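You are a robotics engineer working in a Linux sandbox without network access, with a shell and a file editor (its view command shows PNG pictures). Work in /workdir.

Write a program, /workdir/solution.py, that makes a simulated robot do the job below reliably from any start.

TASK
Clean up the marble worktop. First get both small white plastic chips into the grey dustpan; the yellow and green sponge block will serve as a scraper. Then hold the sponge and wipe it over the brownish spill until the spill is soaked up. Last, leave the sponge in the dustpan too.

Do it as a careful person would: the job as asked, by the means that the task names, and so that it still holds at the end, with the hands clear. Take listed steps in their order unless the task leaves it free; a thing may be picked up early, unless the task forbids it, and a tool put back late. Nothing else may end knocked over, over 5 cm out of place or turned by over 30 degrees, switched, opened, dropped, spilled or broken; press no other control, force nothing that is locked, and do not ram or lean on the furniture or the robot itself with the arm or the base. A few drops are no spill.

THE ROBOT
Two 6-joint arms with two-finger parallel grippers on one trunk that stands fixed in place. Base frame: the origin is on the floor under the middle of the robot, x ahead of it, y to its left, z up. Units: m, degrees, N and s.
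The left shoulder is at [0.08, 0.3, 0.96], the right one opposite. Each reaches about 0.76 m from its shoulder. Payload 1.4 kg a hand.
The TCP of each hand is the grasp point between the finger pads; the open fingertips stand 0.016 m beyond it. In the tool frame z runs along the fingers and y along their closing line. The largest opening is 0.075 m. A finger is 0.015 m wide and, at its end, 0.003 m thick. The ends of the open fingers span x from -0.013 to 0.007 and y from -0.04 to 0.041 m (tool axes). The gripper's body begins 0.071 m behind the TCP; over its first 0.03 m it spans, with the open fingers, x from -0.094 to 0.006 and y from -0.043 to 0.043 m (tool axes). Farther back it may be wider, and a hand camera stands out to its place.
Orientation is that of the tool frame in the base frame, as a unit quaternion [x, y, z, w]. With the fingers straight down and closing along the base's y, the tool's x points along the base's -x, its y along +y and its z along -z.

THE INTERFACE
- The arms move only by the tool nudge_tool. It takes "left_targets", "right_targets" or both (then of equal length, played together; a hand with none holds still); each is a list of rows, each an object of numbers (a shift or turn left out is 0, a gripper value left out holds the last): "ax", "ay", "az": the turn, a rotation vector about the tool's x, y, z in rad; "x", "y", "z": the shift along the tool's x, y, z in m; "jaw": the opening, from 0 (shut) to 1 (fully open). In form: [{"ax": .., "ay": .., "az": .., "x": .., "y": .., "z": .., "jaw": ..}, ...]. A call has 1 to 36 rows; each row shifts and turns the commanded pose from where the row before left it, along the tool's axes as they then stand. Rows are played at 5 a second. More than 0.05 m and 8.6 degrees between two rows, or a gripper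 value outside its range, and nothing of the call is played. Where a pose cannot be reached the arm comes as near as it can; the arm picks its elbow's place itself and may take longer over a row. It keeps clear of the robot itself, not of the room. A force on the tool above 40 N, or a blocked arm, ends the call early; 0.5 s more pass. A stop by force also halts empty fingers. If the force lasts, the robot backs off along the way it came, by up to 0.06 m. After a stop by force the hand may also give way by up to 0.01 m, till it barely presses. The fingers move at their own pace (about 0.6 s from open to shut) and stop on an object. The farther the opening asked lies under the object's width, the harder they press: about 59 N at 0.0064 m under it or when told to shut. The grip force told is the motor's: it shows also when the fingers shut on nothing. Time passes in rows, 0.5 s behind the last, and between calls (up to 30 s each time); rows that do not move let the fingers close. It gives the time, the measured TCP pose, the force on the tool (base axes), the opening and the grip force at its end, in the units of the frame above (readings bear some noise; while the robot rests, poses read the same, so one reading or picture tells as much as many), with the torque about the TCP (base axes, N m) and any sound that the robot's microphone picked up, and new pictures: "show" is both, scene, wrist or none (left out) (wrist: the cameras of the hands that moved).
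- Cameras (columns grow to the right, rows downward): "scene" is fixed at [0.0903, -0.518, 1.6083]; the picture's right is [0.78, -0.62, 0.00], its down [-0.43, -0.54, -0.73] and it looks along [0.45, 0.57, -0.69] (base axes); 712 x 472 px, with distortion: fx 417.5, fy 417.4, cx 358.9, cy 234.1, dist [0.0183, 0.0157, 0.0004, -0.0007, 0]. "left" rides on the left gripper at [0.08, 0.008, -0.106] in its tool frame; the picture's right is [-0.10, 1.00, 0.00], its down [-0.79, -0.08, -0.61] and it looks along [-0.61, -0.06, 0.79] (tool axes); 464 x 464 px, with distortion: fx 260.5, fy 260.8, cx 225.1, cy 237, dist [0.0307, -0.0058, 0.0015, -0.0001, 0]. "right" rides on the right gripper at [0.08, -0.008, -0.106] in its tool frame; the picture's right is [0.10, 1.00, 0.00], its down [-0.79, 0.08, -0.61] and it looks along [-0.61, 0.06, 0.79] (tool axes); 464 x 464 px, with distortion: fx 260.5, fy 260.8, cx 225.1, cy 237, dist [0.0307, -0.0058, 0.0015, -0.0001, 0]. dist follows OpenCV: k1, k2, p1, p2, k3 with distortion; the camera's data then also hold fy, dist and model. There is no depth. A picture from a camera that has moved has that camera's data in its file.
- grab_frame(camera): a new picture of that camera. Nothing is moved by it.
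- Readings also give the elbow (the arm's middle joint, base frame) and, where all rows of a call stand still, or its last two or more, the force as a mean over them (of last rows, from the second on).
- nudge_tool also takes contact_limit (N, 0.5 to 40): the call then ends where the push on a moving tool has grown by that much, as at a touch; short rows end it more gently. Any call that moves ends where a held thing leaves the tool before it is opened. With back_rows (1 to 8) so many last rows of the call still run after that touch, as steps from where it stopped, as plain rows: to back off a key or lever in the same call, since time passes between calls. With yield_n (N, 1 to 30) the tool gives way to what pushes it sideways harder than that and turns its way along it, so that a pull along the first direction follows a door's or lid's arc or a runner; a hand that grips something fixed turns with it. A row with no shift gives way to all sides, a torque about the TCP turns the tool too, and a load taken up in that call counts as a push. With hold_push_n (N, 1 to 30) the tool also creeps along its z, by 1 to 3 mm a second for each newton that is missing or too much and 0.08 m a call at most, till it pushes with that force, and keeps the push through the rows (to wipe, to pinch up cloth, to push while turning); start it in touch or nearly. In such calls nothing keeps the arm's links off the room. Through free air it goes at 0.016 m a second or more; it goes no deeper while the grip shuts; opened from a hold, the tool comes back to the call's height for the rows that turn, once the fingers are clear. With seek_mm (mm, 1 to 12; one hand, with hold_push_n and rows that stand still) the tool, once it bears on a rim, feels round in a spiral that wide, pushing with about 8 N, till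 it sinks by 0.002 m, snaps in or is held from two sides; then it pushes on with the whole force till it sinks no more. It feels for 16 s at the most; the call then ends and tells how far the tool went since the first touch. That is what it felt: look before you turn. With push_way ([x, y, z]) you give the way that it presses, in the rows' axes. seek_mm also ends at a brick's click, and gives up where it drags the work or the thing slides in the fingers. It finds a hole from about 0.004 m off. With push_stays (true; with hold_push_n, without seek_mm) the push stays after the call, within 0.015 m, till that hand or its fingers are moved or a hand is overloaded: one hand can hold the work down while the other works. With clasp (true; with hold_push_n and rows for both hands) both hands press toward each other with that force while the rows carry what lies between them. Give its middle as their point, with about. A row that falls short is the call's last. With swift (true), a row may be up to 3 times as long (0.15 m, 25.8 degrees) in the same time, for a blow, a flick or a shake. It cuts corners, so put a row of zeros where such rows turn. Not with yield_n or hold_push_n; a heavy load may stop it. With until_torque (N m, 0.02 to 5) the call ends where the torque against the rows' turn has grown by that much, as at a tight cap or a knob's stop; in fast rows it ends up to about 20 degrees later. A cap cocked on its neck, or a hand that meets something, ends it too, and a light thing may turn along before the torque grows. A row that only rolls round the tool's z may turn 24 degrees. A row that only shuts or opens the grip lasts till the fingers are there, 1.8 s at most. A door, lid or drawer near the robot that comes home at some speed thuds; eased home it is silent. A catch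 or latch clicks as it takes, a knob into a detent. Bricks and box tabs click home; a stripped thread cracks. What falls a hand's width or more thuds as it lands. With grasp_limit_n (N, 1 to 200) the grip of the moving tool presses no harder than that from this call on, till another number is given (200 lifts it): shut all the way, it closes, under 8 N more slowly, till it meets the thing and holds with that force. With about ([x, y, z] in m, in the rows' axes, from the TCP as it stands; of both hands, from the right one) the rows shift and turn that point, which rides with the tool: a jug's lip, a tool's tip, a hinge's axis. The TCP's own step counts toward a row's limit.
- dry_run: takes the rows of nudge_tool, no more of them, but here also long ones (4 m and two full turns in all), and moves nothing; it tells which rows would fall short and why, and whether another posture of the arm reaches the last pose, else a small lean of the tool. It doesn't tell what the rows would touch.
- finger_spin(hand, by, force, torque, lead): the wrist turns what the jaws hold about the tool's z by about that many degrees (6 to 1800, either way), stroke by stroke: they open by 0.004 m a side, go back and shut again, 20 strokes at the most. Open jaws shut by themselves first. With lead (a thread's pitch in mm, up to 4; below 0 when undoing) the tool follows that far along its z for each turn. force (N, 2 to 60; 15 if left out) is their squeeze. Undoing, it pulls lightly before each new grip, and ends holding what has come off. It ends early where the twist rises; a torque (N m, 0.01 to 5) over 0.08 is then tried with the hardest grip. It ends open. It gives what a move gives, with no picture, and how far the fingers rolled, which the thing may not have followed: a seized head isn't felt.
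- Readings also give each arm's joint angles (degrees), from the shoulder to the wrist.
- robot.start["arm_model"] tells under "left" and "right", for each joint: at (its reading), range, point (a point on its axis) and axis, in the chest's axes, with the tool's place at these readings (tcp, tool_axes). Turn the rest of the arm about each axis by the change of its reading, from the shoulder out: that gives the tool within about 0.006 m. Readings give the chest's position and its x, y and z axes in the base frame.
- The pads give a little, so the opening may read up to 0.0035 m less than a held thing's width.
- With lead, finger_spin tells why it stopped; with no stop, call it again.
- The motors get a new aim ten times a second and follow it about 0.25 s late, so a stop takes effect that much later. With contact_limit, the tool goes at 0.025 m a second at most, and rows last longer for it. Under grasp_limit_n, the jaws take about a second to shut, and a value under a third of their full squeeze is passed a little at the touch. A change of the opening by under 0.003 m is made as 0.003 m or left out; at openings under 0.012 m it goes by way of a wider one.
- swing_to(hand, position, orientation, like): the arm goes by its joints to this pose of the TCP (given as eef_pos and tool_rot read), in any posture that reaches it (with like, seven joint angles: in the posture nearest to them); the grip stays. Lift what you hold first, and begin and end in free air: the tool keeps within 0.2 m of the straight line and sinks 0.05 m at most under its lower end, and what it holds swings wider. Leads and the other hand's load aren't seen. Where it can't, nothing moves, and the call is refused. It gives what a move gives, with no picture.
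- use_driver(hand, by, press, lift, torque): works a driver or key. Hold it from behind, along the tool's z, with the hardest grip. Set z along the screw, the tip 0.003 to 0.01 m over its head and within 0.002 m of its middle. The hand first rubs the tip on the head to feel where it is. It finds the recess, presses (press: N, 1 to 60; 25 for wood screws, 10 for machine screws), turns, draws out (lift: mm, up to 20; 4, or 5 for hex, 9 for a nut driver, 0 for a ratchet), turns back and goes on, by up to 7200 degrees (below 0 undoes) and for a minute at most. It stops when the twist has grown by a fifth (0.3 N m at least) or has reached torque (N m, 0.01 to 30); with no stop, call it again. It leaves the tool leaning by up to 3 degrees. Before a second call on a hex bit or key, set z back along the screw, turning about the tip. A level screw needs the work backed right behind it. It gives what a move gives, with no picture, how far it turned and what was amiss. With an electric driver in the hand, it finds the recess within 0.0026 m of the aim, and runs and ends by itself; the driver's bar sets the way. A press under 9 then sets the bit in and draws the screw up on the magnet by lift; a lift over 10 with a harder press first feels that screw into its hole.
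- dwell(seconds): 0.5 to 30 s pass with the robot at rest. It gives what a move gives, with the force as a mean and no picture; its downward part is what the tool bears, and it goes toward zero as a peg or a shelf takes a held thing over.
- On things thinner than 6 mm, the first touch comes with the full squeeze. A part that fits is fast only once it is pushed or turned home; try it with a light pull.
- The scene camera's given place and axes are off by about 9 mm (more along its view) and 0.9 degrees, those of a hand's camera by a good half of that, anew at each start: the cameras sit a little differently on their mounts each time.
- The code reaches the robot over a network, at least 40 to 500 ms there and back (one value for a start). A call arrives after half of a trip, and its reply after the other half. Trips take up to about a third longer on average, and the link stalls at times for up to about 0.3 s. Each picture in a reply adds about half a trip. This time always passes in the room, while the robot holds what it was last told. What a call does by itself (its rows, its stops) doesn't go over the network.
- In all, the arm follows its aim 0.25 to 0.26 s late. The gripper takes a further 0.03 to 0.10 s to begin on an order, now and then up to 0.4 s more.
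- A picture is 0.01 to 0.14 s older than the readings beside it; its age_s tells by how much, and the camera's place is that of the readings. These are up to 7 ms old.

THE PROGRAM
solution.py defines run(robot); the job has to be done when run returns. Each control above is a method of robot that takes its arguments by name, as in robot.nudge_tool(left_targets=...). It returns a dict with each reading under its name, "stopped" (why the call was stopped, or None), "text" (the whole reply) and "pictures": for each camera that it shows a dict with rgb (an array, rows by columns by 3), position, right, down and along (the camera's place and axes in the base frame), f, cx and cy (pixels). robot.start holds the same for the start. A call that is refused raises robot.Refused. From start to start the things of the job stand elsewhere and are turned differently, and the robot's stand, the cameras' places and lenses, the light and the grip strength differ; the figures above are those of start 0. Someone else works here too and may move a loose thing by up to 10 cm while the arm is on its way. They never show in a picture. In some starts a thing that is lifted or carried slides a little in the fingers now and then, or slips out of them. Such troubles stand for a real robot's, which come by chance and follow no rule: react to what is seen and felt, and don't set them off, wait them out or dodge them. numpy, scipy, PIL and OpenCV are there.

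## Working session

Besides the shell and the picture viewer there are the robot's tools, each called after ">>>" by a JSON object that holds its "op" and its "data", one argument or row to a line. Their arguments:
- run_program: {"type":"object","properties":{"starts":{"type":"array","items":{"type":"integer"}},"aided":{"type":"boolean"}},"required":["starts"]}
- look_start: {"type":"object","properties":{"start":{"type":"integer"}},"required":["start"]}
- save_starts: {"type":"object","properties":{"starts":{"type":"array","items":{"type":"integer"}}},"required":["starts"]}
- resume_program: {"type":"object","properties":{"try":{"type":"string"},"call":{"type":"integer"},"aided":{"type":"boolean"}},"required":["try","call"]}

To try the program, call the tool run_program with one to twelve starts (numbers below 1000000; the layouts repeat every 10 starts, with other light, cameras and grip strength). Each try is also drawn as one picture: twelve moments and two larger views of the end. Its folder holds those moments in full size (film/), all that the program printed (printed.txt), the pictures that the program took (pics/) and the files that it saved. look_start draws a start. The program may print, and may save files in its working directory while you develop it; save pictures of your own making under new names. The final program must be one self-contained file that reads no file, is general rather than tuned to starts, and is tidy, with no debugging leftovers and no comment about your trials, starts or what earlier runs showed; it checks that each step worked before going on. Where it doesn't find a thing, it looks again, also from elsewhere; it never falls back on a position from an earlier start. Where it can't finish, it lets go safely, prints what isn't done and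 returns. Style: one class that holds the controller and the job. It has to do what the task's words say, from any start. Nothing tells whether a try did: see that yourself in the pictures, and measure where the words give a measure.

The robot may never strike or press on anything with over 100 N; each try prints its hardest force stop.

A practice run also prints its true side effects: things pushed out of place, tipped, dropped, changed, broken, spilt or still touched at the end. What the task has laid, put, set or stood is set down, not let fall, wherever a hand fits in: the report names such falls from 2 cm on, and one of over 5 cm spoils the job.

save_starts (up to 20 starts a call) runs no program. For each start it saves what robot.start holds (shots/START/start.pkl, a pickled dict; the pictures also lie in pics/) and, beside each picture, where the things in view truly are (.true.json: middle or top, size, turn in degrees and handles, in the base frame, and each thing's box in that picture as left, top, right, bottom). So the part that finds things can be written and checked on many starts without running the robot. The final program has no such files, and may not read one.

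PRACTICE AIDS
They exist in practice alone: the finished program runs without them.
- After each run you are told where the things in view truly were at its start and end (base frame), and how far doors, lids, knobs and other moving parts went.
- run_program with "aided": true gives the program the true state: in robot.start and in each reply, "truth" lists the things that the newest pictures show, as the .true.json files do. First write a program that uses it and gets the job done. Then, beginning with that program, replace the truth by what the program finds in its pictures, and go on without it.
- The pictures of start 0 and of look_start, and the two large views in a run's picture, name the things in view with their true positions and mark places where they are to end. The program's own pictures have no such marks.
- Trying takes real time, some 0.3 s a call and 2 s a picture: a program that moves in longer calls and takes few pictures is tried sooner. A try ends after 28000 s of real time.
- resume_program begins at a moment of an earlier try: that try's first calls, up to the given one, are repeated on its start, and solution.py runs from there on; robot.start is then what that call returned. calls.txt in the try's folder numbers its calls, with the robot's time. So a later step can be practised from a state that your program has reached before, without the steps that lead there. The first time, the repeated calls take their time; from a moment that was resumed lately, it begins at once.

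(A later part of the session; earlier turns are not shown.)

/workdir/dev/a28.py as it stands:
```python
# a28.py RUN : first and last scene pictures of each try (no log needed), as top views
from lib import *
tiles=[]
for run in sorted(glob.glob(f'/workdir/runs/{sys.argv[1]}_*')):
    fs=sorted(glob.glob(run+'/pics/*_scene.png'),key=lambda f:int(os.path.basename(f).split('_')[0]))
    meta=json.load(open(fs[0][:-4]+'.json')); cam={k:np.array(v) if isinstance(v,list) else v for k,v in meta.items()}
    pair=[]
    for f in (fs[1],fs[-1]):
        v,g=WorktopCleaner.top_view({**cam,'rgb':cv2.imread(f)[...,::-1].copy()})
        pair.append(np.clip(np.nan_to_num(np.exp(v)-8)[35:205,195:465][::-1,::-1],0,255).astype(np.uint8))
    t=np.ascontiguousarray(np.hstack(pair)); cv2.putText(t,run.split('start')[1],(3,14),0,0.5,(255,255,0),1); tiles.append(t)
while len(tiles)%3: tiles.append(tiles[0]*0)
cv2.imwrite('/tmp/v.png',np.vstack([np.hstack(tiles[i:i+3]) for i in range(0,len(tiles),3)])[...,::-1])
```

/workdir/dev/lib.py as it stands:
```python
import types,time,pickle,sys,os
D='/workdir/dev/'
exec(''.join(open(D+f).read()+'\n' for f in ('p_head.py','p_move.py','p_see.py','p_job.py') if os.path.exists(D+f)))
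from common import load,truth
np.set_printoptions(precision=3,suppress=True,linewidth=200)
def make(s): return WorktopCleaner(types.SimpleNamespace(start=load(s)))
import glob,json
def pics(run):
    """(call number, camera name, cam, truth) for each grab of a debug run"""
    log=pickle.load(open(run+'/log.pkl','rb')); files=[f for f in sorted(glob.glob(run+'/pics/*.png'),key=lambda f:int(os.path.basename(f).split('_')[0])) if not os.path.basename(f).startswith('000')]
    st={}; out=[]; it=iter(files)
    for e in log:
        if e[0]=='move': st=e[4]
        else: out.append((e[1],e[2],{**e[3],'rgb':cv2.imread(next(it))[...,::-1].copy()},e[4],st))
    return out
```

>>> {"op": "run_program", "data": {
  "starts": [640,641,642,643,644,645,646,647,648,649,651,656]
}}

```text
start 640: the program ran to its end; ended at 554 s after 347 calls; force stops 0; side effects: none; picture: runs/063_start640/film.png
truly, at the start (base frame, m): corner block middle [0.648, -0.13, 0.928], turned 149.0 degrees; dustpan middle [0.628, 0.04, 0.952], turned -180.0 degrees; corner block middle [0.648, -0.298, 0.928], turned 171.0 degrees; sponge middle [0.528, 0.438, 0.936]; top near drawer runner middle [0.705, -0.356, 0.818], slid to 0.0 (shut 0.0, open 0.4)
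truly, at the end (base frame, m): corner block middle [0.582, 0.023, 0.932], turned 93.0 degrees; dustpan middle [0.624, 0.029, 0.952], turned -179.0 degrees; corner block middle [0.563, 0.042, 0.932], turned 101.0 degrees; sponge middle [0.534, -0.027, 0.942]
truly, parts that move: top near drawer runner slides from 0 (shut) to 400 (open) mm: 0 at the start, 0 to 0 on the way, 0 at the end; worktop drill trigger slides from 0 (shut) to 7 (open) mm: -0 at the start, -0 to -0 on the way, -0 at the end; worktop drill direction switch slides from -4 (shut) to 4 (open) mm: 4 at the start, 4 to 4 on the way, 4 at the end

start 641: the program ran to its end; ended at 638 s after 367 calls; force stops 0; side effects: none; picture: runs/063_start641/film.png
truly, at the start (base frame, m): corner block middle [0.636, -0.285, 0.928], turned 59.0 degrees; dustpan middle [0.678, -0.06, 0.952], turned -180.0 degrees; corner block middle [0.546, -0.377, 0.928], turned 39.0 degrees; sponge middle [0.571, 0.269, 0.936]; work glove middle [0.796, 0.323, 0.929]; work glove middle [0.83, -0.23, 0.929]
truly, at the end (base frame, m): corner block middle [0.611, -0.082, 0.932], turned -68.0 degrees; dustpan middle [0.671, -0.066, 0.952], turned -180.0 degrees; corner block middle [0.625, -0.074, 0.932], turned -68.0 degrees; sponge middle [0.586, 0.006, 0.941]
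truly, parts that move: worktop drill direction switch slides from -4 (shut) to 4 (open) mm: 4 at the start, 4 to 4 on the way, 4 at the end; worktop drill trigger slides from 0 (shut) to 7 (open) mm: -0 at the start, -0 to -0 on the way, -0 at the end; top near drawer runner slides from 0 (shut) to 400 (open) mm: 0 at the start, 0 to 0 on the way, 0 at the end

start 642: the program ran to its end; ended at 609 s after 360 calls; force stops 0; side effects: none; picture: runs/063_start642/film.png
truly, at the start (base frame, m): corner block middle [0.584, -0.17, 0.928], turned 69.0 degrees; dustpan middle [0.628, -0.01, 0.952], turned -180.0 degrees; corner block middle [0.619, -0.295, 0.928], turned -41.0 degrees; sponge middle [0.587, 0.327, 0.936]; work glove middle [0.746, 0.373, 0.929]
truly, at the end (base frame, m): corner block middle [0.585, -0.002, 0.932], turned -59.0 degrees; dustpan middle [0.621, -0.021, 0.952], turned 178.0 degrees; corner block middle [0.564, 0.04, 0.932], turned 88.0 degrees; sponge middle [0.533, -0.045, 0.942]
truly, parts that move: worktop drill direction switch slides from -4 (shut) to 4 (open) mm: 4 at the start, 4 to 4 on the way, 4 at the end; worktop drill trigger slides from 0 (shut) to 7 (open) mm: -0 at the start, -0 to -0 on the way, -0 at the end

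start 643: the program ran to its end; ended at 548 s after 349 calls; force stops 0; side effects: none; picture: runs/063_start643/film.png
truly, at the start (base frame, m): corner block middle [0.553, -0.315, 0.928], turned 73.0 degrees; dustpan middle [0.628, -0.01, 0.952], turned -180.0 degrees; corner block middle [0.624, -0.283, 0.928], turned 111.0 degrees; sponge middle [0.502, 0.409, 0.936]; work glove middle [0.746, 0.373, 0.929]
truly, at the end (base frame, m): corner block middle [0.604, -0.017, 0.932], turned -1.0 degrees; dustpan middle [0.631, -0.023, 0.952], turned -178.0 degrees; corner block middle [0.584, 0.067, 0.932], turned -7.0 degrees; sponge middle [0.542, 0.016, 0.942]
truly, parts that move: worktop drill trigger slides from 0 (shut) to 7 (open) mm: -0 at the start, -0 to -0 on the way, -0 at the end; worktop drill direction switch slides from -4 (shut) to 4 (open) mm: 4 at the start, 4 to 4 on the way, 4 at the end

start 644: the program ran to its end; ended at 553 s after 349 calls; force stops 0; side effects: none; picture: runs/063_start644/film.png
truly, at the start (base frame, m): corner block middle [0.48, -0.227, 0.928], turned -73.0 degrees; dustpan middle [0.628, -0.01, 0.952], turned -180.0 degrees; corner block middle [0.595, -0.157, 0.928], turned 168.0 degrees; sponge middle [0.565, 0.408, 0.936]; work glove middle [0.746, 0.373, 0.929]
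truly, at the end (base frame, m): corner block middle [0.557, 0.022, 0.932], turned -86.0 degrees; dustpan middle [0.615, -0.017, 0.952], turned 179.0 degrees; corner block middle [0.573, -0.012, 0.932], turned 91.0 degrees; sponge middle [0.529, -0.058, 0.942]
truly, parts that move: worktop drill direction switch slides from -4 (shut) to 4 (open) mm: 4 at the start, 4 to 4 on the way, 4 at the end; worktop drill trigger slides from 0 (shut) to 7 (open) mm: -0 at the start, -0 to -0 on the way, -0 at the end; top near drawer runner slides from 0 (shut) to 400 (open) mm: 0 at the start, 0 to 0 on the way, 0 at the end

start 645: the program ran to its end; ended at 546 s after 346 calls; force stops 1, the hardest at 40 N; side effects: none; picture: runs/063_start645/film.png
truly, at the start (base frame, m): corner block middle [0.661, -0.21, 0.928], turned -22.0 degrees; dustpan middle [0.628, -0.01, 0.952], turned -180.0 degrees; corner block middle [0.644, -0.325, 0.928], turned -76.0 degrees; sponge middle [0.496, 0.407, 0.936]
truly, at the end (base frame, m): corner block middle [0.536, -0.035, 0.932], turned -64.0 degrees; dustpan middle [0.623, -0.022, 0.952], turned -179.0 degrees; corner block middle [0.563, -0.033, 0.932], turned -86.0 degrees; sponge middle [0.564, 0.028, 0.94]
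truly, parts that move: worktop drill trigger slides from 0 (shut) to 7 (open) mm: -0 at the start, -0 to -0 on the way, -0 at the end; worktop drill direction switch slides from -4 (shut) to 4 (open) mm: 4 at the start, 4 to 4 on the way, 4 at the end

start 646: the program ran to its end; ended at 513 s after 350 calls; force stops 0; side effects: none; picture: runs/063_start646/film.png
truly, at the start (base frame, m): corner block middle [0.658, -0.285, 0.928], turned -128.0 degrees; dustpan middle [0.628, -0.01, 0.952], turned -180.0 degrees; corner block middle [0.463, -0.243, 0.928], turned -43.0 degrees; sponge middle [0.576, 0.402, 0.936]; work glove middle [0.746, 0.373, 0.929]
truly, at the end (base frame, m): corner block middle [0.588, -0.012, 0.932], turned 94.0 degrees; dustpan middle [0.627, -0.019, 0.952], turned 179.0 degrees; corner block middle [0.57, 0.001, 0.932], turned -88.0 degrees; sponge middle [0.548, -0.053, 0.941]
truly, parts that move: worktop drill trigger slides from 0 (shut) to 7 (open) mm: -0 at the start, -0 to -0 on the way, -0 at the end; worktop drill direction switch slides from -4 (shut) to 4 (open) mm: 4 at the start, 4 to 4 on the way, 4 at the end; top near drawer runner slides from 0 (shut) to 400 (open) mm: 0 at the start, 0 to 0 on the way, 0 at the end

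start 647: the program ran to its end; ended at 515 s after 355 calls; force stops 0; side effects: none; picture: runs/063_start647/film.png
truly, at the start (base frame, m): corner block middle [0.47, -0.252, 0.928], turned -84.0 degrees; dustpan middle [0.628, -0.01, 0.952], turned -180.0 degrees; corner block middle [0.532, -0.324, 0.928], turned -94.0 degrees; sponge middle [0.561, 0.324, 0.936]; work glove middle [0.746, 0.373, 0.929]
truly, at the end (base frame, m): corner block middle [0.579, -0.006, 0.932], turned -88.0 degrees; dustpan middle [0.635, -0.016, 0.952], turned -179.0 degrees; corner block middle [0.595, 0.003, 0.932], turned -88.0 degrees; sponge middle [0.549, -0.063, 0.942]
truly, parts that move: worktop drill direction switch slides from -4 (shut) to 4 (open) mm: 4 at the start, 4 to 4 on the way, 4 at the end; worktop drill trigger slides from 0 (shut) to 7 (open) mm: -0 at the start, -0 to -0 on the way, -0 at the end; top near drawer runner slides from 0 (shut) to 400 (open) mm: 0 at the start, 0 to 0 on the way, 0 at the end

start 648: the program ran to its end; ended at 582 s after 363 calls; force stops 0; side effects: none; picture: runs/063_start648/film.png
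truly, at the start (base frame, m): corner block middle [0.52, -0.132, 0.928], turned 75.0 degrees; dustpan middle [0.628, 0.04, 0.952], turned -180.0 degrees; corner block middle [0.544, -0.175, 0.928], turned 11.0 degrees; sponge middle [0.496, 0.41, 0.936]; top near drawer runner middle [0.705, -0.356, 0.818], slid to 0.0 (shut 0.0, open 0.4)
truly, at the end (base frame, m): corner block middle [0.585, 0.043, 0.932], turned -144.0 degrees; dustpan middle [0.636, 0.032, 0.952], turned -179.0 degrees; corner block middle [0.598, 0.084, 0.932], turned -66.0 degrees; sponge middle [0.55, -0.018, 0.941]
truly, parts that move: top near drawer runner slides from 0 (shut) to 400 (open) mm: 0 at the start, 0 to 0 on the way, 0 at the end; worktop drill trigger slides from 0 (shut) to 7 (open) mm: -0 at the start, -0 to -0 on the way, -0 at the end; worktop drill direction switch slides from -4 (shut) to 4 (open) mm: 4 at the start, 4 to 4 on the way, 4 at the end

start 649: the program ran to its end; ended at 672 s after 357 calls; force stops 0; side effects: none; picture: runs/063_start649/film.png
truly, at the start (base frame, m): corner block middle [0.597, -0.217, 0.928], turned -141.0 degrees; dustpan middle [0.628, -0.06, 0.952], turned -180.0 degrees; corner block middle [0.63, -0.27, 0.928], turned -66.0 degrees; sponge middle [0.526, 0.254, 0.936]; work glove middle [0.746, 0.323, 0.929]
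truly, at the end (base frame, m): corner block middle [0.586, -0.102, 0.932], turned 82.0 degrees; dustpan middle [0.632, -0.073, 0.952], turned 180.0 degrees; corner block middle [0.583, -0.054, 0.932], turned 23.0 degrees; sponge middle [0.552, -0.005, 0.94]
truly, parts that move: worktop drill direction switch slides from -4 (shut) to 4 (open) mm: 4 at the start, 4 to 4 on the way, 4 at the end; worktop drill trigger slides from 0 (shut) to 7 (open) mm: -0 at the start, -0 to -0 on the way, -0 at the end; middle near drawer runner slides from 0 (shut) to 400 (open) mm: 0 at the start, 0 to 0 on the way, 0 at the end

start 651: the program ran to its end; ended at 576 s after 367 calls; force stops 0; side effects: none; picture: runs/063_start651/film.png
truly, at the start (base frame, m): corner block middle [0.636, -0.285, 0.928], turned 59.0 degrees; dustpan middle [0.678, -0.06, 0.952], turned -180.0 degrees; corner block middle [0.546, -0.377, 0.928], turned 39.0 degrees; sponge middle [0.571, 0.269, 0.936]; work glove middle [0.796, 0.323, 0.929]; work glove middle [0.83, -0.23, 0.929]
truly, at the end (base frame, m): corner block middle [0.61, -0.045, 0.932], turned 25.0 degrees; dustpan middle [0.675, -0.061, 0.952], turned -179.0 degrees; corner block middle [0.614, -0.074, 0.932], turned -64.0 degrees; sponge middle [0.592, 0.016, 0.941]
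truly, parts that move: worktop drill direction switch slides from -4 (shut) to 4 (open) mm: 4 at the start, 4 to 4 on the way, 4 at the end; worktop drill trigger slides from 0 (shut) to 7 (open) mm: -0 at the start, -0 to -0 on the way, -0 at the end; top near drawer runner slides from 0 (shut) to 400 (open) mm: 0 at the start, 0 to 0 on the way, 0 at the end

start 656: the program ran to its end; ended at 545 s after 361 calls; force stops 0; side effects: none; picture: runs/063_start656/film.png
truly, at the start (base frame, m): corner block middle [0.658, -0.285, 0.928], turned -128.0 degrees; dustpan middle [0.628, -0.01, 0.952], turned -180.0 degrees; corner block middle [0.463, -0.243, 0.928], turned -43.0 degrees; sponge middle [0.576, 0.402, 0.936]; work glove middle [0.746, 0.373, 0.929]
truly, at the end (base frame, m): corner block middle [0.577, -0.007, 0.932], turned 86.0 degrees; dustpan middle [0.617, -0.015, 0.952], turned 176.0 degrees; corner block middle [0.562, 0.011, 0.932], turned -94.0 degrees; sponge middle [0.532, -0.049, 0.941]
truly, parts that move: worktop drill trigger slides from 0 (shut) to 7 (open) mm: -0 at the start, -0 to -0 on the way, -0 at the end; worktop drill direction switch slides from -4 (shut) to 4 (open) mm: 4 at the start, 4 to 4 on the way, 4 at the end; top near drawer runner slides from 0 (shut) to 400 (open) mm: 0 at the start, 0 to 0 on the way, 0 at the end
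```

```bash
cd /workdir/dev && python3 a28.py 063 >/dev/null 2>&1; cat /workdir/runs/063_*/printed.txt | head; grep -v "nudge_tool$\|grab_frame$" /workdir/runs/063_start645/calls.txt | head; ls /workdir/runs/063_start645; python3 - <<'E'
import glob,cv2,numpy as np
fs=sorted(glob.glob('/workdir/runs/063_start645/pics/*_scene.png'))[1:]
out=[]
for f in fs[7:39]:
    im=cv2.imread(f); c=cv2.resize(im[100:420,160:560],(200,160)); cv2.putText(c,f.split('/')[-1][:3],(2,14),0,0.5,(0,255,255)); out.append(c)
out+=[out[0]*0]*(-len(out)%8)
cv2.imwrite('/tmp/w.png',np.vstack([np.hstack(out[i:i+8]) for i in range(0,len(out),8)]))
E
```

```text
calls.txt
film
film.png
pics
printed.txt
solution.py
```

View /tmp/v.png

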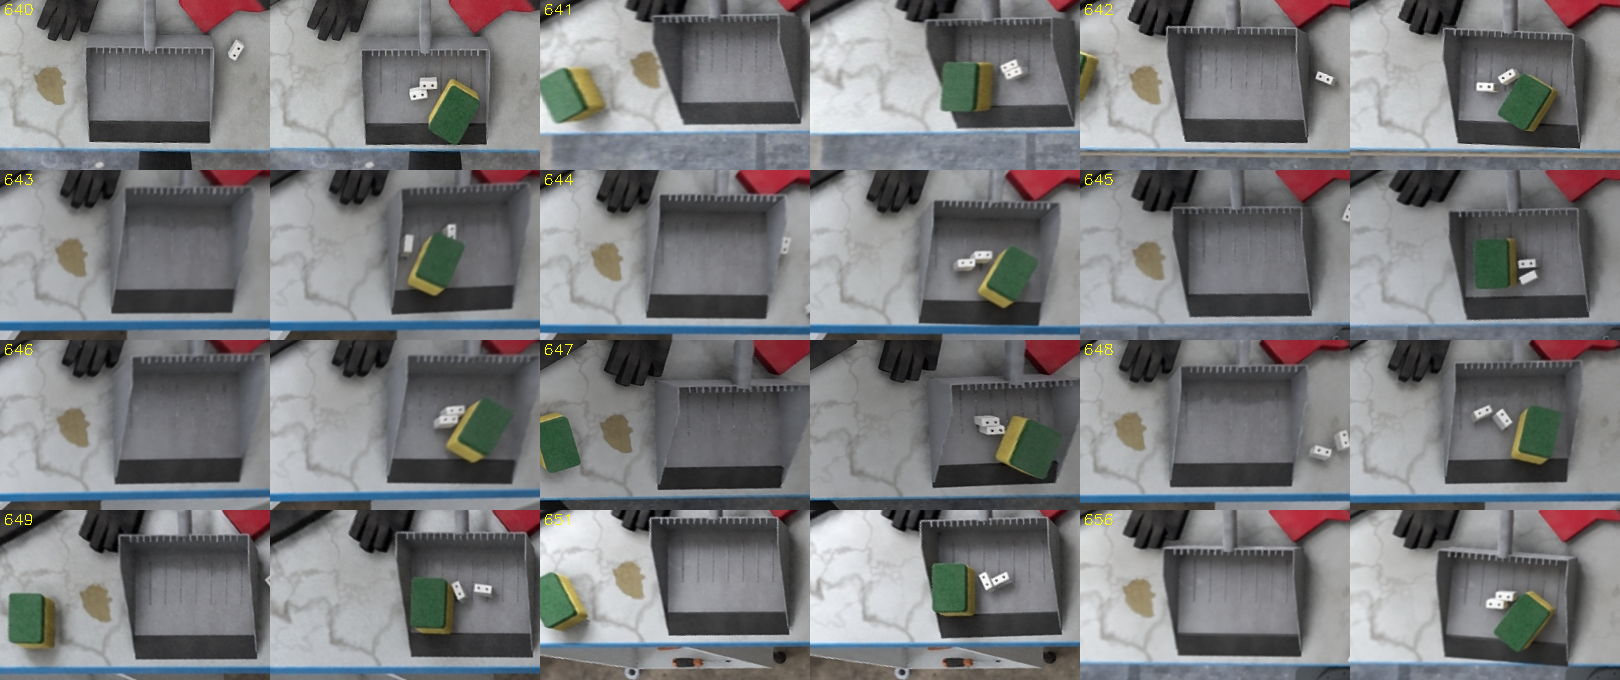

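View /tmp/w.png

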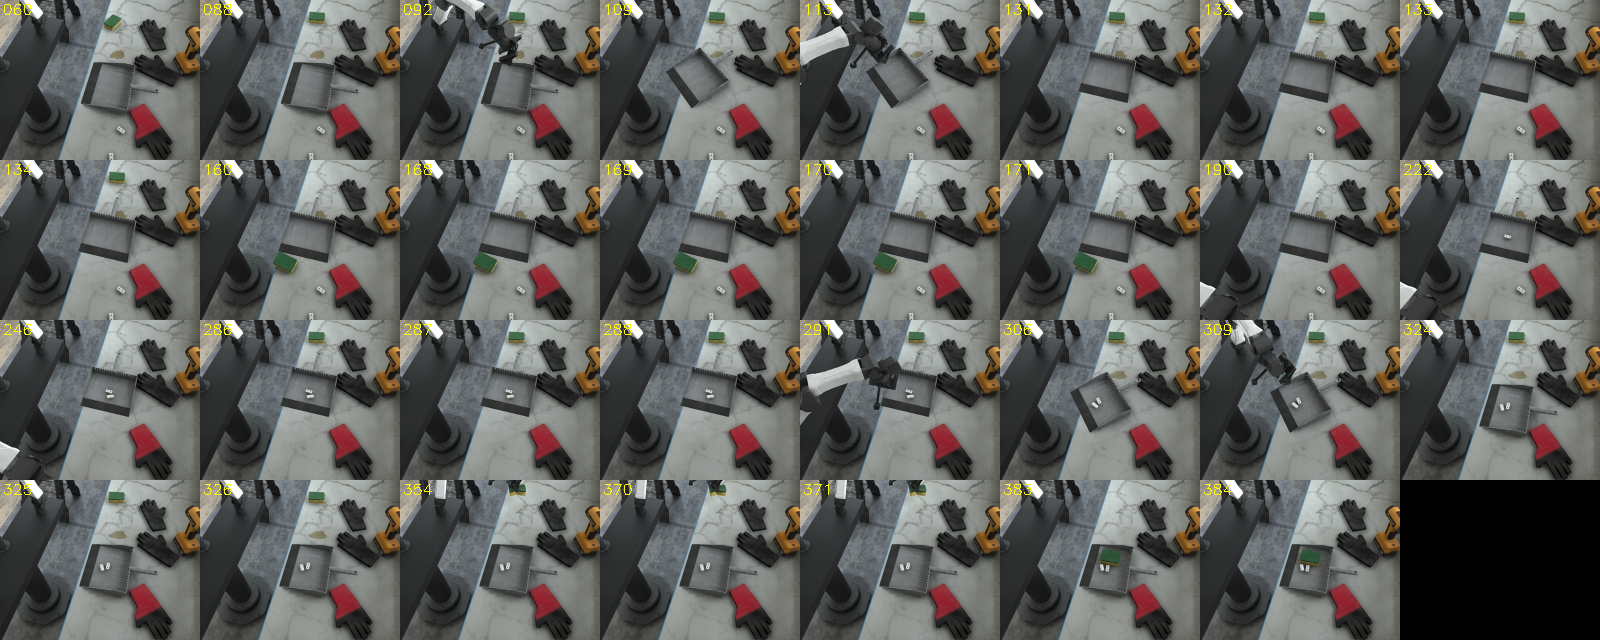

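>>> {"op": "run_program", "data": {
  "starts": [770,771,772,773,774,775,776,777,778,779,785,781]
}}

```text
start 770: the program ran to its end; ended at 638 s after 349 calls; force stops 0; side effects: none; picture: runs/064_start770/film.png
truly, at the start (base frame, m): corner block middle [0.648, -0.13, 0.928], turned 149.0 degrees; dustpan middle [0.628, 0.04, 0.952], turned -180.0 degrees; corner block middle [0.648, -0.298, 0.928], turned 171.0 degrees; sponge middle [0.528, 0.438, 0.936]; top near drawer runner middle [0.705, -0.356, 0.818], slid to 0.0 (shut 0.0, open 0.4)
truly, at the end (base frame, m): corner block middle [0.577, 0.039, 0.932], turned 112.0 degrees; dustpan middle [0.634, 0.029, 0.952], turned -178.0 degrees; corner block middle [0.556, 0.043, 0.932], turned 99.0 degrees; sponge middle [0.548, -0.03, 0.942]
truly, parts that move: top near drawer runner slides from 0 (shut) to 400 (open) mm: 0 at the start, 0 to 0 on the way, 0 at the end; worktop drill direction switch slides from -4 (shut) to 4 (open) mm: 4 at the start, 4 to 4 on the way, 4 at the end; worktop drill trigger slides from 0 (shut) to 7 (open) mm: -0 at the start, -0 to -0 on the way, -0 at the end

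start 771: the program ran to its end; ended at 620 s after 374 calls; force stops 0; side effects: none; picture: runs/064_start771/film.png
truly, at the start (base frame, m): corner block middle [0.636, -0.285, 0.928], turned 59.0 degrees; dustpan middle [0.678, -0.06, 0.952], turned -180.0 degrees; corner block middle [0.546, -0.377, 0.928], turned 39.0 degrees; sponge middle [0.571, 0.269, 0.936]; work glove middle [0.796, 0.323, 0.929]; work glove middle [0.83, -0.23, 0.929]
truly, at the end (base frame, m): corner block middle [0.608, -0.07, 0.932], turned -68.0 degrees; dustpan middle [0.677, -0.072, 0.952], turned -180.0 degrees; corner block middle [0.632, -0.087, 0.932], turned -69.0 degrees; sponge middle [0.604, -0.004, 0.94]
truly, parts that move: worktop drill direction switch slides from -4 (shut) to 4 (open) mm: 4 at the start, 4 to 4 on the way, 4 at the end; worktop drill trigger slides from 0 (shut) to 7 (open) mm: -0 at the start, -0 to -0 on the way, -0 at the end

start 772: the program ran to its end; ended at 551 s after 355 calls; force stops 0; side effects: none; picture: runs/064_start772/film.png
truly, at the start (base frame, m): corner block middle [0.584, -0.17, 0.928], turned 69.0 degrees; dustpan middle [0.628, -0.01, 0.952], turned -180.0 degrees; corner block middle [0.619, -0.295, 0.928], turned -41.0 degrees; sponge middle [0.587, 0.327, 0.936]; work glove middle [0.746, 0.373, 0.929]
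truly, at the end (base frame, m): corner block middle [0.589, -0.023, 0.932], turned 27.0 degrees; dustpan middle [0.623, -0.017, 0.952], turned 179.0 degrees; corner block middle [0.56, -0.019, 0.932], turned -81.0 degrees; sponge middle [0.567, 0.043, 0.94]
truly, parts that move: worktop drill direction switch slides from -4 (shut) to 4 (open) mm: 4 at the start, 4 to 4 on the way, 4 at the end; worktop drill trigger slides from 0 (shut) to 7 (open) mm: -0 at the start, -0 to -0 on the way, -0 at the end

start 773: the program ran to its end; ended at 576 s after 351 calls; force stops 0; side effects: none; picture: runs/064_start773/film.png
truly, at the start (base frame, m): corner block middle [0.553, -0.315, 0.928], turned 73.0 degrees; dustpan middle [0.628, -0.01, 0.952], turned -180.0 degrees; corner block middle [0.624, -0.283, 0.928], turned 111.0 degrees; sponge middle [0.502, 0.409, 0.936]; work glove middle [0.746, 0.373, 0.929]
truly, at the end (base frame, m): corner block middle [0.606, -0.01, 0.932], turned -22.0 degrees; dustpan middle [0.638, -0.017, 0.952], turned -177.0 degrees; corner block middle [0.585, 0.029, 0.932], turned -165.0 degrees; sponge middle [0.556, -0.059, 0.941]
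truly, parts that move: worktop drill trigger slides from 0 (shut) to 7 (open) mm: -0 at the start, -0 to -0 on the way, -0 at the end; worktop drill direction switch slides from -4 (shut) to 4 (open) mm: 4 at the start, 4 to 4 on the way, 4 at the end

start 774: the program ran to its end; ended at 709 s after 364 calls; force stops 0; side effects: none; picture: runs/064_start774/film.png
truly, at the start (base frame, m): corner block middle [0.48, -0.227, 0.928], turned -73.0 degrees; dustpan middle [0.628, -0.01, 0.952], turned -180.0 degrees; corner block middle [0.595, -0.157, 0.928], turned 168.0 degrees; sponge middle [0.565, 0.408, 0.936]; work glove middle [0.746, 0.373, 0.929]
truly, at the end (base frame, m): corner block middle [0.551, 0.007, 0.932], turned -90.0 degrees; dustpan middle [0.615, -0.009, 0.952], turned -180.0 degrees; corner block middle [0.577, 0.021, 0.932], turned -167.0 degrees; sponge middle [0.526, -0.044, 0.942]
truly, parts that move: worktop drill direction switch slides from -4 (shut) to 4 (open) mm: 4 at the start, 4 to 4 on the way, 4 at the end; worktop drill trigger slides from 0 (shut) to 7 (open) mm: -0 at the start, -0 to -0 on the way, -0 at the end; top near drawer runner slides from 0 (shut) to 400 (open) mm: 0 at the start, 0 to 0 on the way, 0 at the end

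start 775: the program ran to its end; ended at 503 s after 349 calls; force stops 0; side effects: none; picture: runs/064_start775/film.png
truly, at the start (base frame, m): corner block middle [0.661, -0.21, 0.928], turned -22.0 degrees; dustpan middle [0.628, -0.01, 0.952], turned -180.0 degrees; corner block middle [0.644, -0.325, 0.928], turned -76.0 degrees; sponge middle [0.496, 0.407, 0.936]
truly, at the end (base frame, m): corner block middle [0.572, -0.012, 0.932], turned -62.0 degrees; dustpan middle [0.63, -0.02, 0.952], turned -178.0 degrees; corner block middle [0.563, 0.023, 0.932], turned -73.0 degrees; sponge middle [0.54, -0.073, 0.942]
truly, parts that move: worktop drill trigger slides from 0 (shut) to 7 (open) mm: -0 at the start, -0 to -0 on the way, -0 at the end; worktop drill direction switch slides from -4 (shut) to 4 (open) mm: 4 at the start, 4 to 4 on the way, 4 at the end

start 776: the program ran to its end; ended at 639 s after 357 calls; force stops 0; side effects: none; picture: runs/064_start776/film.png
truly, at the start (base frame, m): corner block middle [0.658, -0.285, 0.928], turned -128.0 degrees; dustpan middle [0.628, -0.01, 0.952], turned -180.0 degrees; corner block middle [0.463, -0.243, 0.928], turned -43.0 degrees; sponge middle [0.576, 0.402, 0.936]; work glove middle [0.746, 0.373, 0.929]
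truly, at the end (base frame, m): corner block middle [0.587, 0.002, 0.932], turned 180.0 degrees; dustpan middle [0.619, -0.018, 0.952], turned 177.0 degrees; corner block middle [0.562, 0.003, 0.932], turned -90.0 degrees; sponge middle [0.533, -0.044, 0.942]
truly, parts that move: worktop drill trigger slides from 0 (shut) to 7 (open) mm: -0 at the start, -0 to -0 on the way, -0 at the end; worktop drill direction switch slides from -4 (shut) to 4 (open) mm: 4 at the start, 4 to 4 on the way, 4 at the end; top near drawer runner slides from 0 (shut) to 400 (open) mm: 0 at the start, 0 to 0 on the way, 0 at the end

start 777: the program ran to its end; ended at 591 s after 361 calls; force stops 0; side effects: none; picture: runs/064_start777/film.png
truly, at the start (base frame, m): corner block middle [0.47, -0.252, 0.928], turned -84.0 degrees; dustpan middle [0.628, -0.01, 0.952], turned -180.0 degrees; corner block middle [0.532, -0.324, 0.928], turned -94.0 degrees; sponge middle [0.561, 0.324, 0.936]; work glove middle [0.746, 0.373, 0.929]
truly, at the end (base frame, m): corner block middle [0.568, -0.002, 0.932], turned -88.0 degrees; dustpan middle [0.627, -0.016, 0.952], turned 180.0 degrees; corner block middle [0.583, 0.017, 0.932], turned -69.0 degrees; sponge middle [0.536, -0.06, 0.942]
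truly, parts that move: worktop drill trigger slides from 0 (shut) to 7 (open) mm: -0 at the start, -0 to -0 on the way, -0 at the end; top near drawer runner slides from 0 (shut) to 400 (open) mm: 0 at the start, 0 to 0 on the way, 0 at the end; worktop drill direction switch slides from -4 (shut) to 4 (open) mm: 4 at the start, 4 to 4 on the way, 4 at the end

start 778: the program ran to its end; ended at 522 s after 356 calls; force stops 0; side effects: none; picture: runs/064_start778/film.png
truly, at the start (base frame, m): corner block middle [0.52, -0.132, 0.928], turned 75.0 degrees; dustpan middle [0.628, 0.04, 0.952], turned -180.0 degrees; corner block middle [0.544, -0.175, 0.928], turned 11.0 degrees; sponge middle [0.496, 0.41, 0.936]; top near drawer runner middle [0.705, -0.356, 0.818], slid to 0.0 (shut 0.0, open 0.4)
truly, at the end (base frame, m): corner block middle [0.579, 0.048, 0.932], turned 106.0 degrees; dustpan middle [0.63, 0.024, 0.952], turned 179.0 degrees; corner block middle [0.598, 0.04, 0.932], turned -74.0 degrees; sponge middle [0.55, -0.014, 0.941]
truly, parts that move: top near drawer runner slides from 0 (shut) to 400 (open) mm: 0 at the start, 0 to 0 on the way, 0 at the end; worktop drill trigger slides from 0 (shut) to 7 (open) mm: -0 at the start, -0 to -0 on the way, -0 at the end; worktop drill direction switch slides from -4 (shut) to 4 (open) mm: 4 at the start, 4 to 4 on the way, 4 at the end

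start 779: the program ran to its end; ended at 605 s after 353 calls; force stops 0; side effects: none; picture: runs/064_start779/film.png
truly, at the start (base frame, m): corner block middle [0.597, -0.217, 0.928], turned -141.0 degrees; dustpan middle [0.628, -0.06, 0.952], turned -180.0 degrees; corner block middle [0.63, -0.27, 0.928], turned -66.0 degrees; sponge middle [0.526, 0.254, 0.936]; work glove middle [0.746, 0.323, 0.929]
truly, at the end (base frame, m): corner block middle [0.63, -0.105, 0.931], turned 139.0 degrees; dustpan middle [0.625, -0.071, 0.952], turned 179.0 degrees; corner block middle [0.577, -0.061, 0.932], turned -72.0 degrees; sponge middle [0.561, -0.004, 0.94]
truly, parts that move: worktop drill direction switch slides from -4 (shut) to 4 (open) mm: 4 at the start, 4 to 4 on the way, 4 at the end; worktop drill trigger slides from 0 (shut) to 7 (open) mm: -0 at the start, -0 to -0 on the way, -0 at the end

start 785: the program ran to its end; ended at 531 s after 359 calls; force stops 0; side effects: none; picture: runs/064_start785/film.png
truly, at the start (base frame, m): corner block middle [0.661, -0.21, 0.928], turned -22.0 degrees; dustpan middle [0.628, -0.01, 0.952], turned -180.0 degrees; corner block middle [0.644, -0.325, 0.928], turned -76.0 degrees; sponge middle [0.496, 0.407, 0.936]
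truly, at the end (base frame, m): corner block middle [0.559, -0.02, 0.932], turned -60.0 degrees; dustpan middle [0.618, -0.014, 0.952], turned -179.0 degrees; corner block middle [0.555, 0.017, 0.932], turned -89.0 degrees; sponge middle [0.514, -0.076, 0.942]
truly, parts that move: worktop drill trigger slides from 0 (shut) to 7 (open) mm: -0 at the start, -0 to -0 on the way, -0 at the end; worktop drill direction switch slides from -4 (shut) to 4 (open) mm: 4 at the start, 4 to 4 on the way, 4 at the end

start 781: the program ran to its end; ended at 542 s after 351 calls; force stops 0; side effects: none; picture: runs/064_start781/film.png
truly, at the start (base frame, m): corner block middle [0.636, -0.285, 0.928], turned 59.0 degrees; dustpan middle [0.678, -0.06, 0.952], turned -180.0 degrees; corner block middle [0.546, -0.377, 0.928], turned 39.0 degrees; sponge middle [0.571, 0.269, 0.936]; work glove middle [0.796, 0.323, 0.929]; work glove middle [0.83, -0.23, 0.929]
truly, at the end (base frame, m): corner block middle [0.622, -0.066, 0.932], turned -58.0 degrees; dustpan middle [0.677, -0.067, 0.952], turned -179.0 degrees; corner block middle [0.61, -0.088, 0.932], turned -74.0 degrees; sponge middle [0.596, 0.016, 0.94]
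truly, parts that move: worktop drill trigger slides from 0 (shut) to 7 (open) mm: -0 at the start, -0 to -0 on the way, -0 at the end; worktop drill direction switch slides from -4 (shut) to 4 (open) mm: 4 at the start, 4 to 4 on the way, 4 at the end; top near drawer runner slides from 0 (shut) to 400 (open) mm: 0 at the start, 0 to 0 on the way, 0 at the end
```

```bash
cd /workdir/dev && python3 a28.py 064 >/dev/null 2>&1; cat /workdir/runs/064_*/printed.txt | head; cmp /workdir/solution.py final_063.py && cmp /workdir/solution.py /workdir/runs/064_start770/solution.py && echo same; tail -5 /workdir/solution.py
```

```text
same
            print(f"Not done: {'; '.join(self.undone.values())}.")


def run(robot):
    WorktopCleaner(robot).run()
```

View /tmp/v.png

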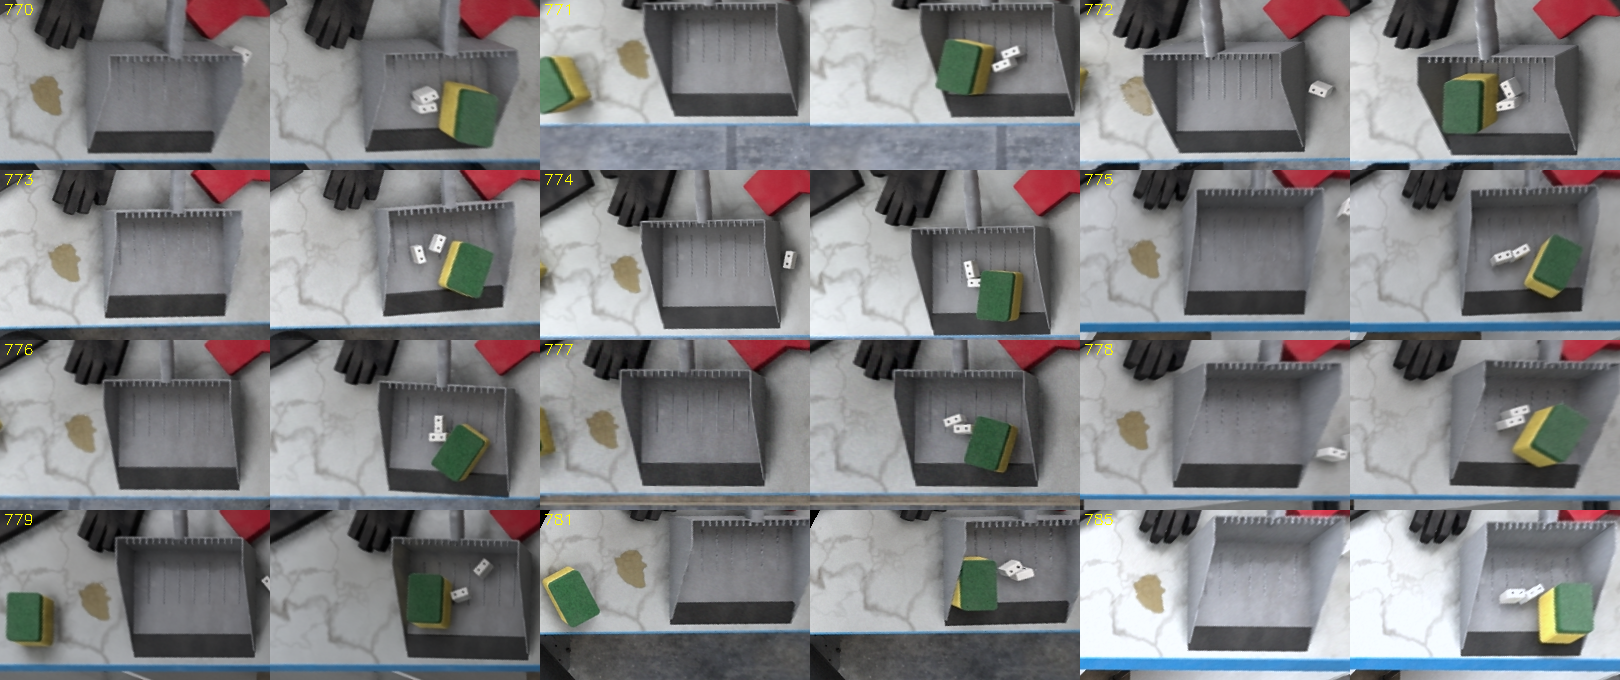

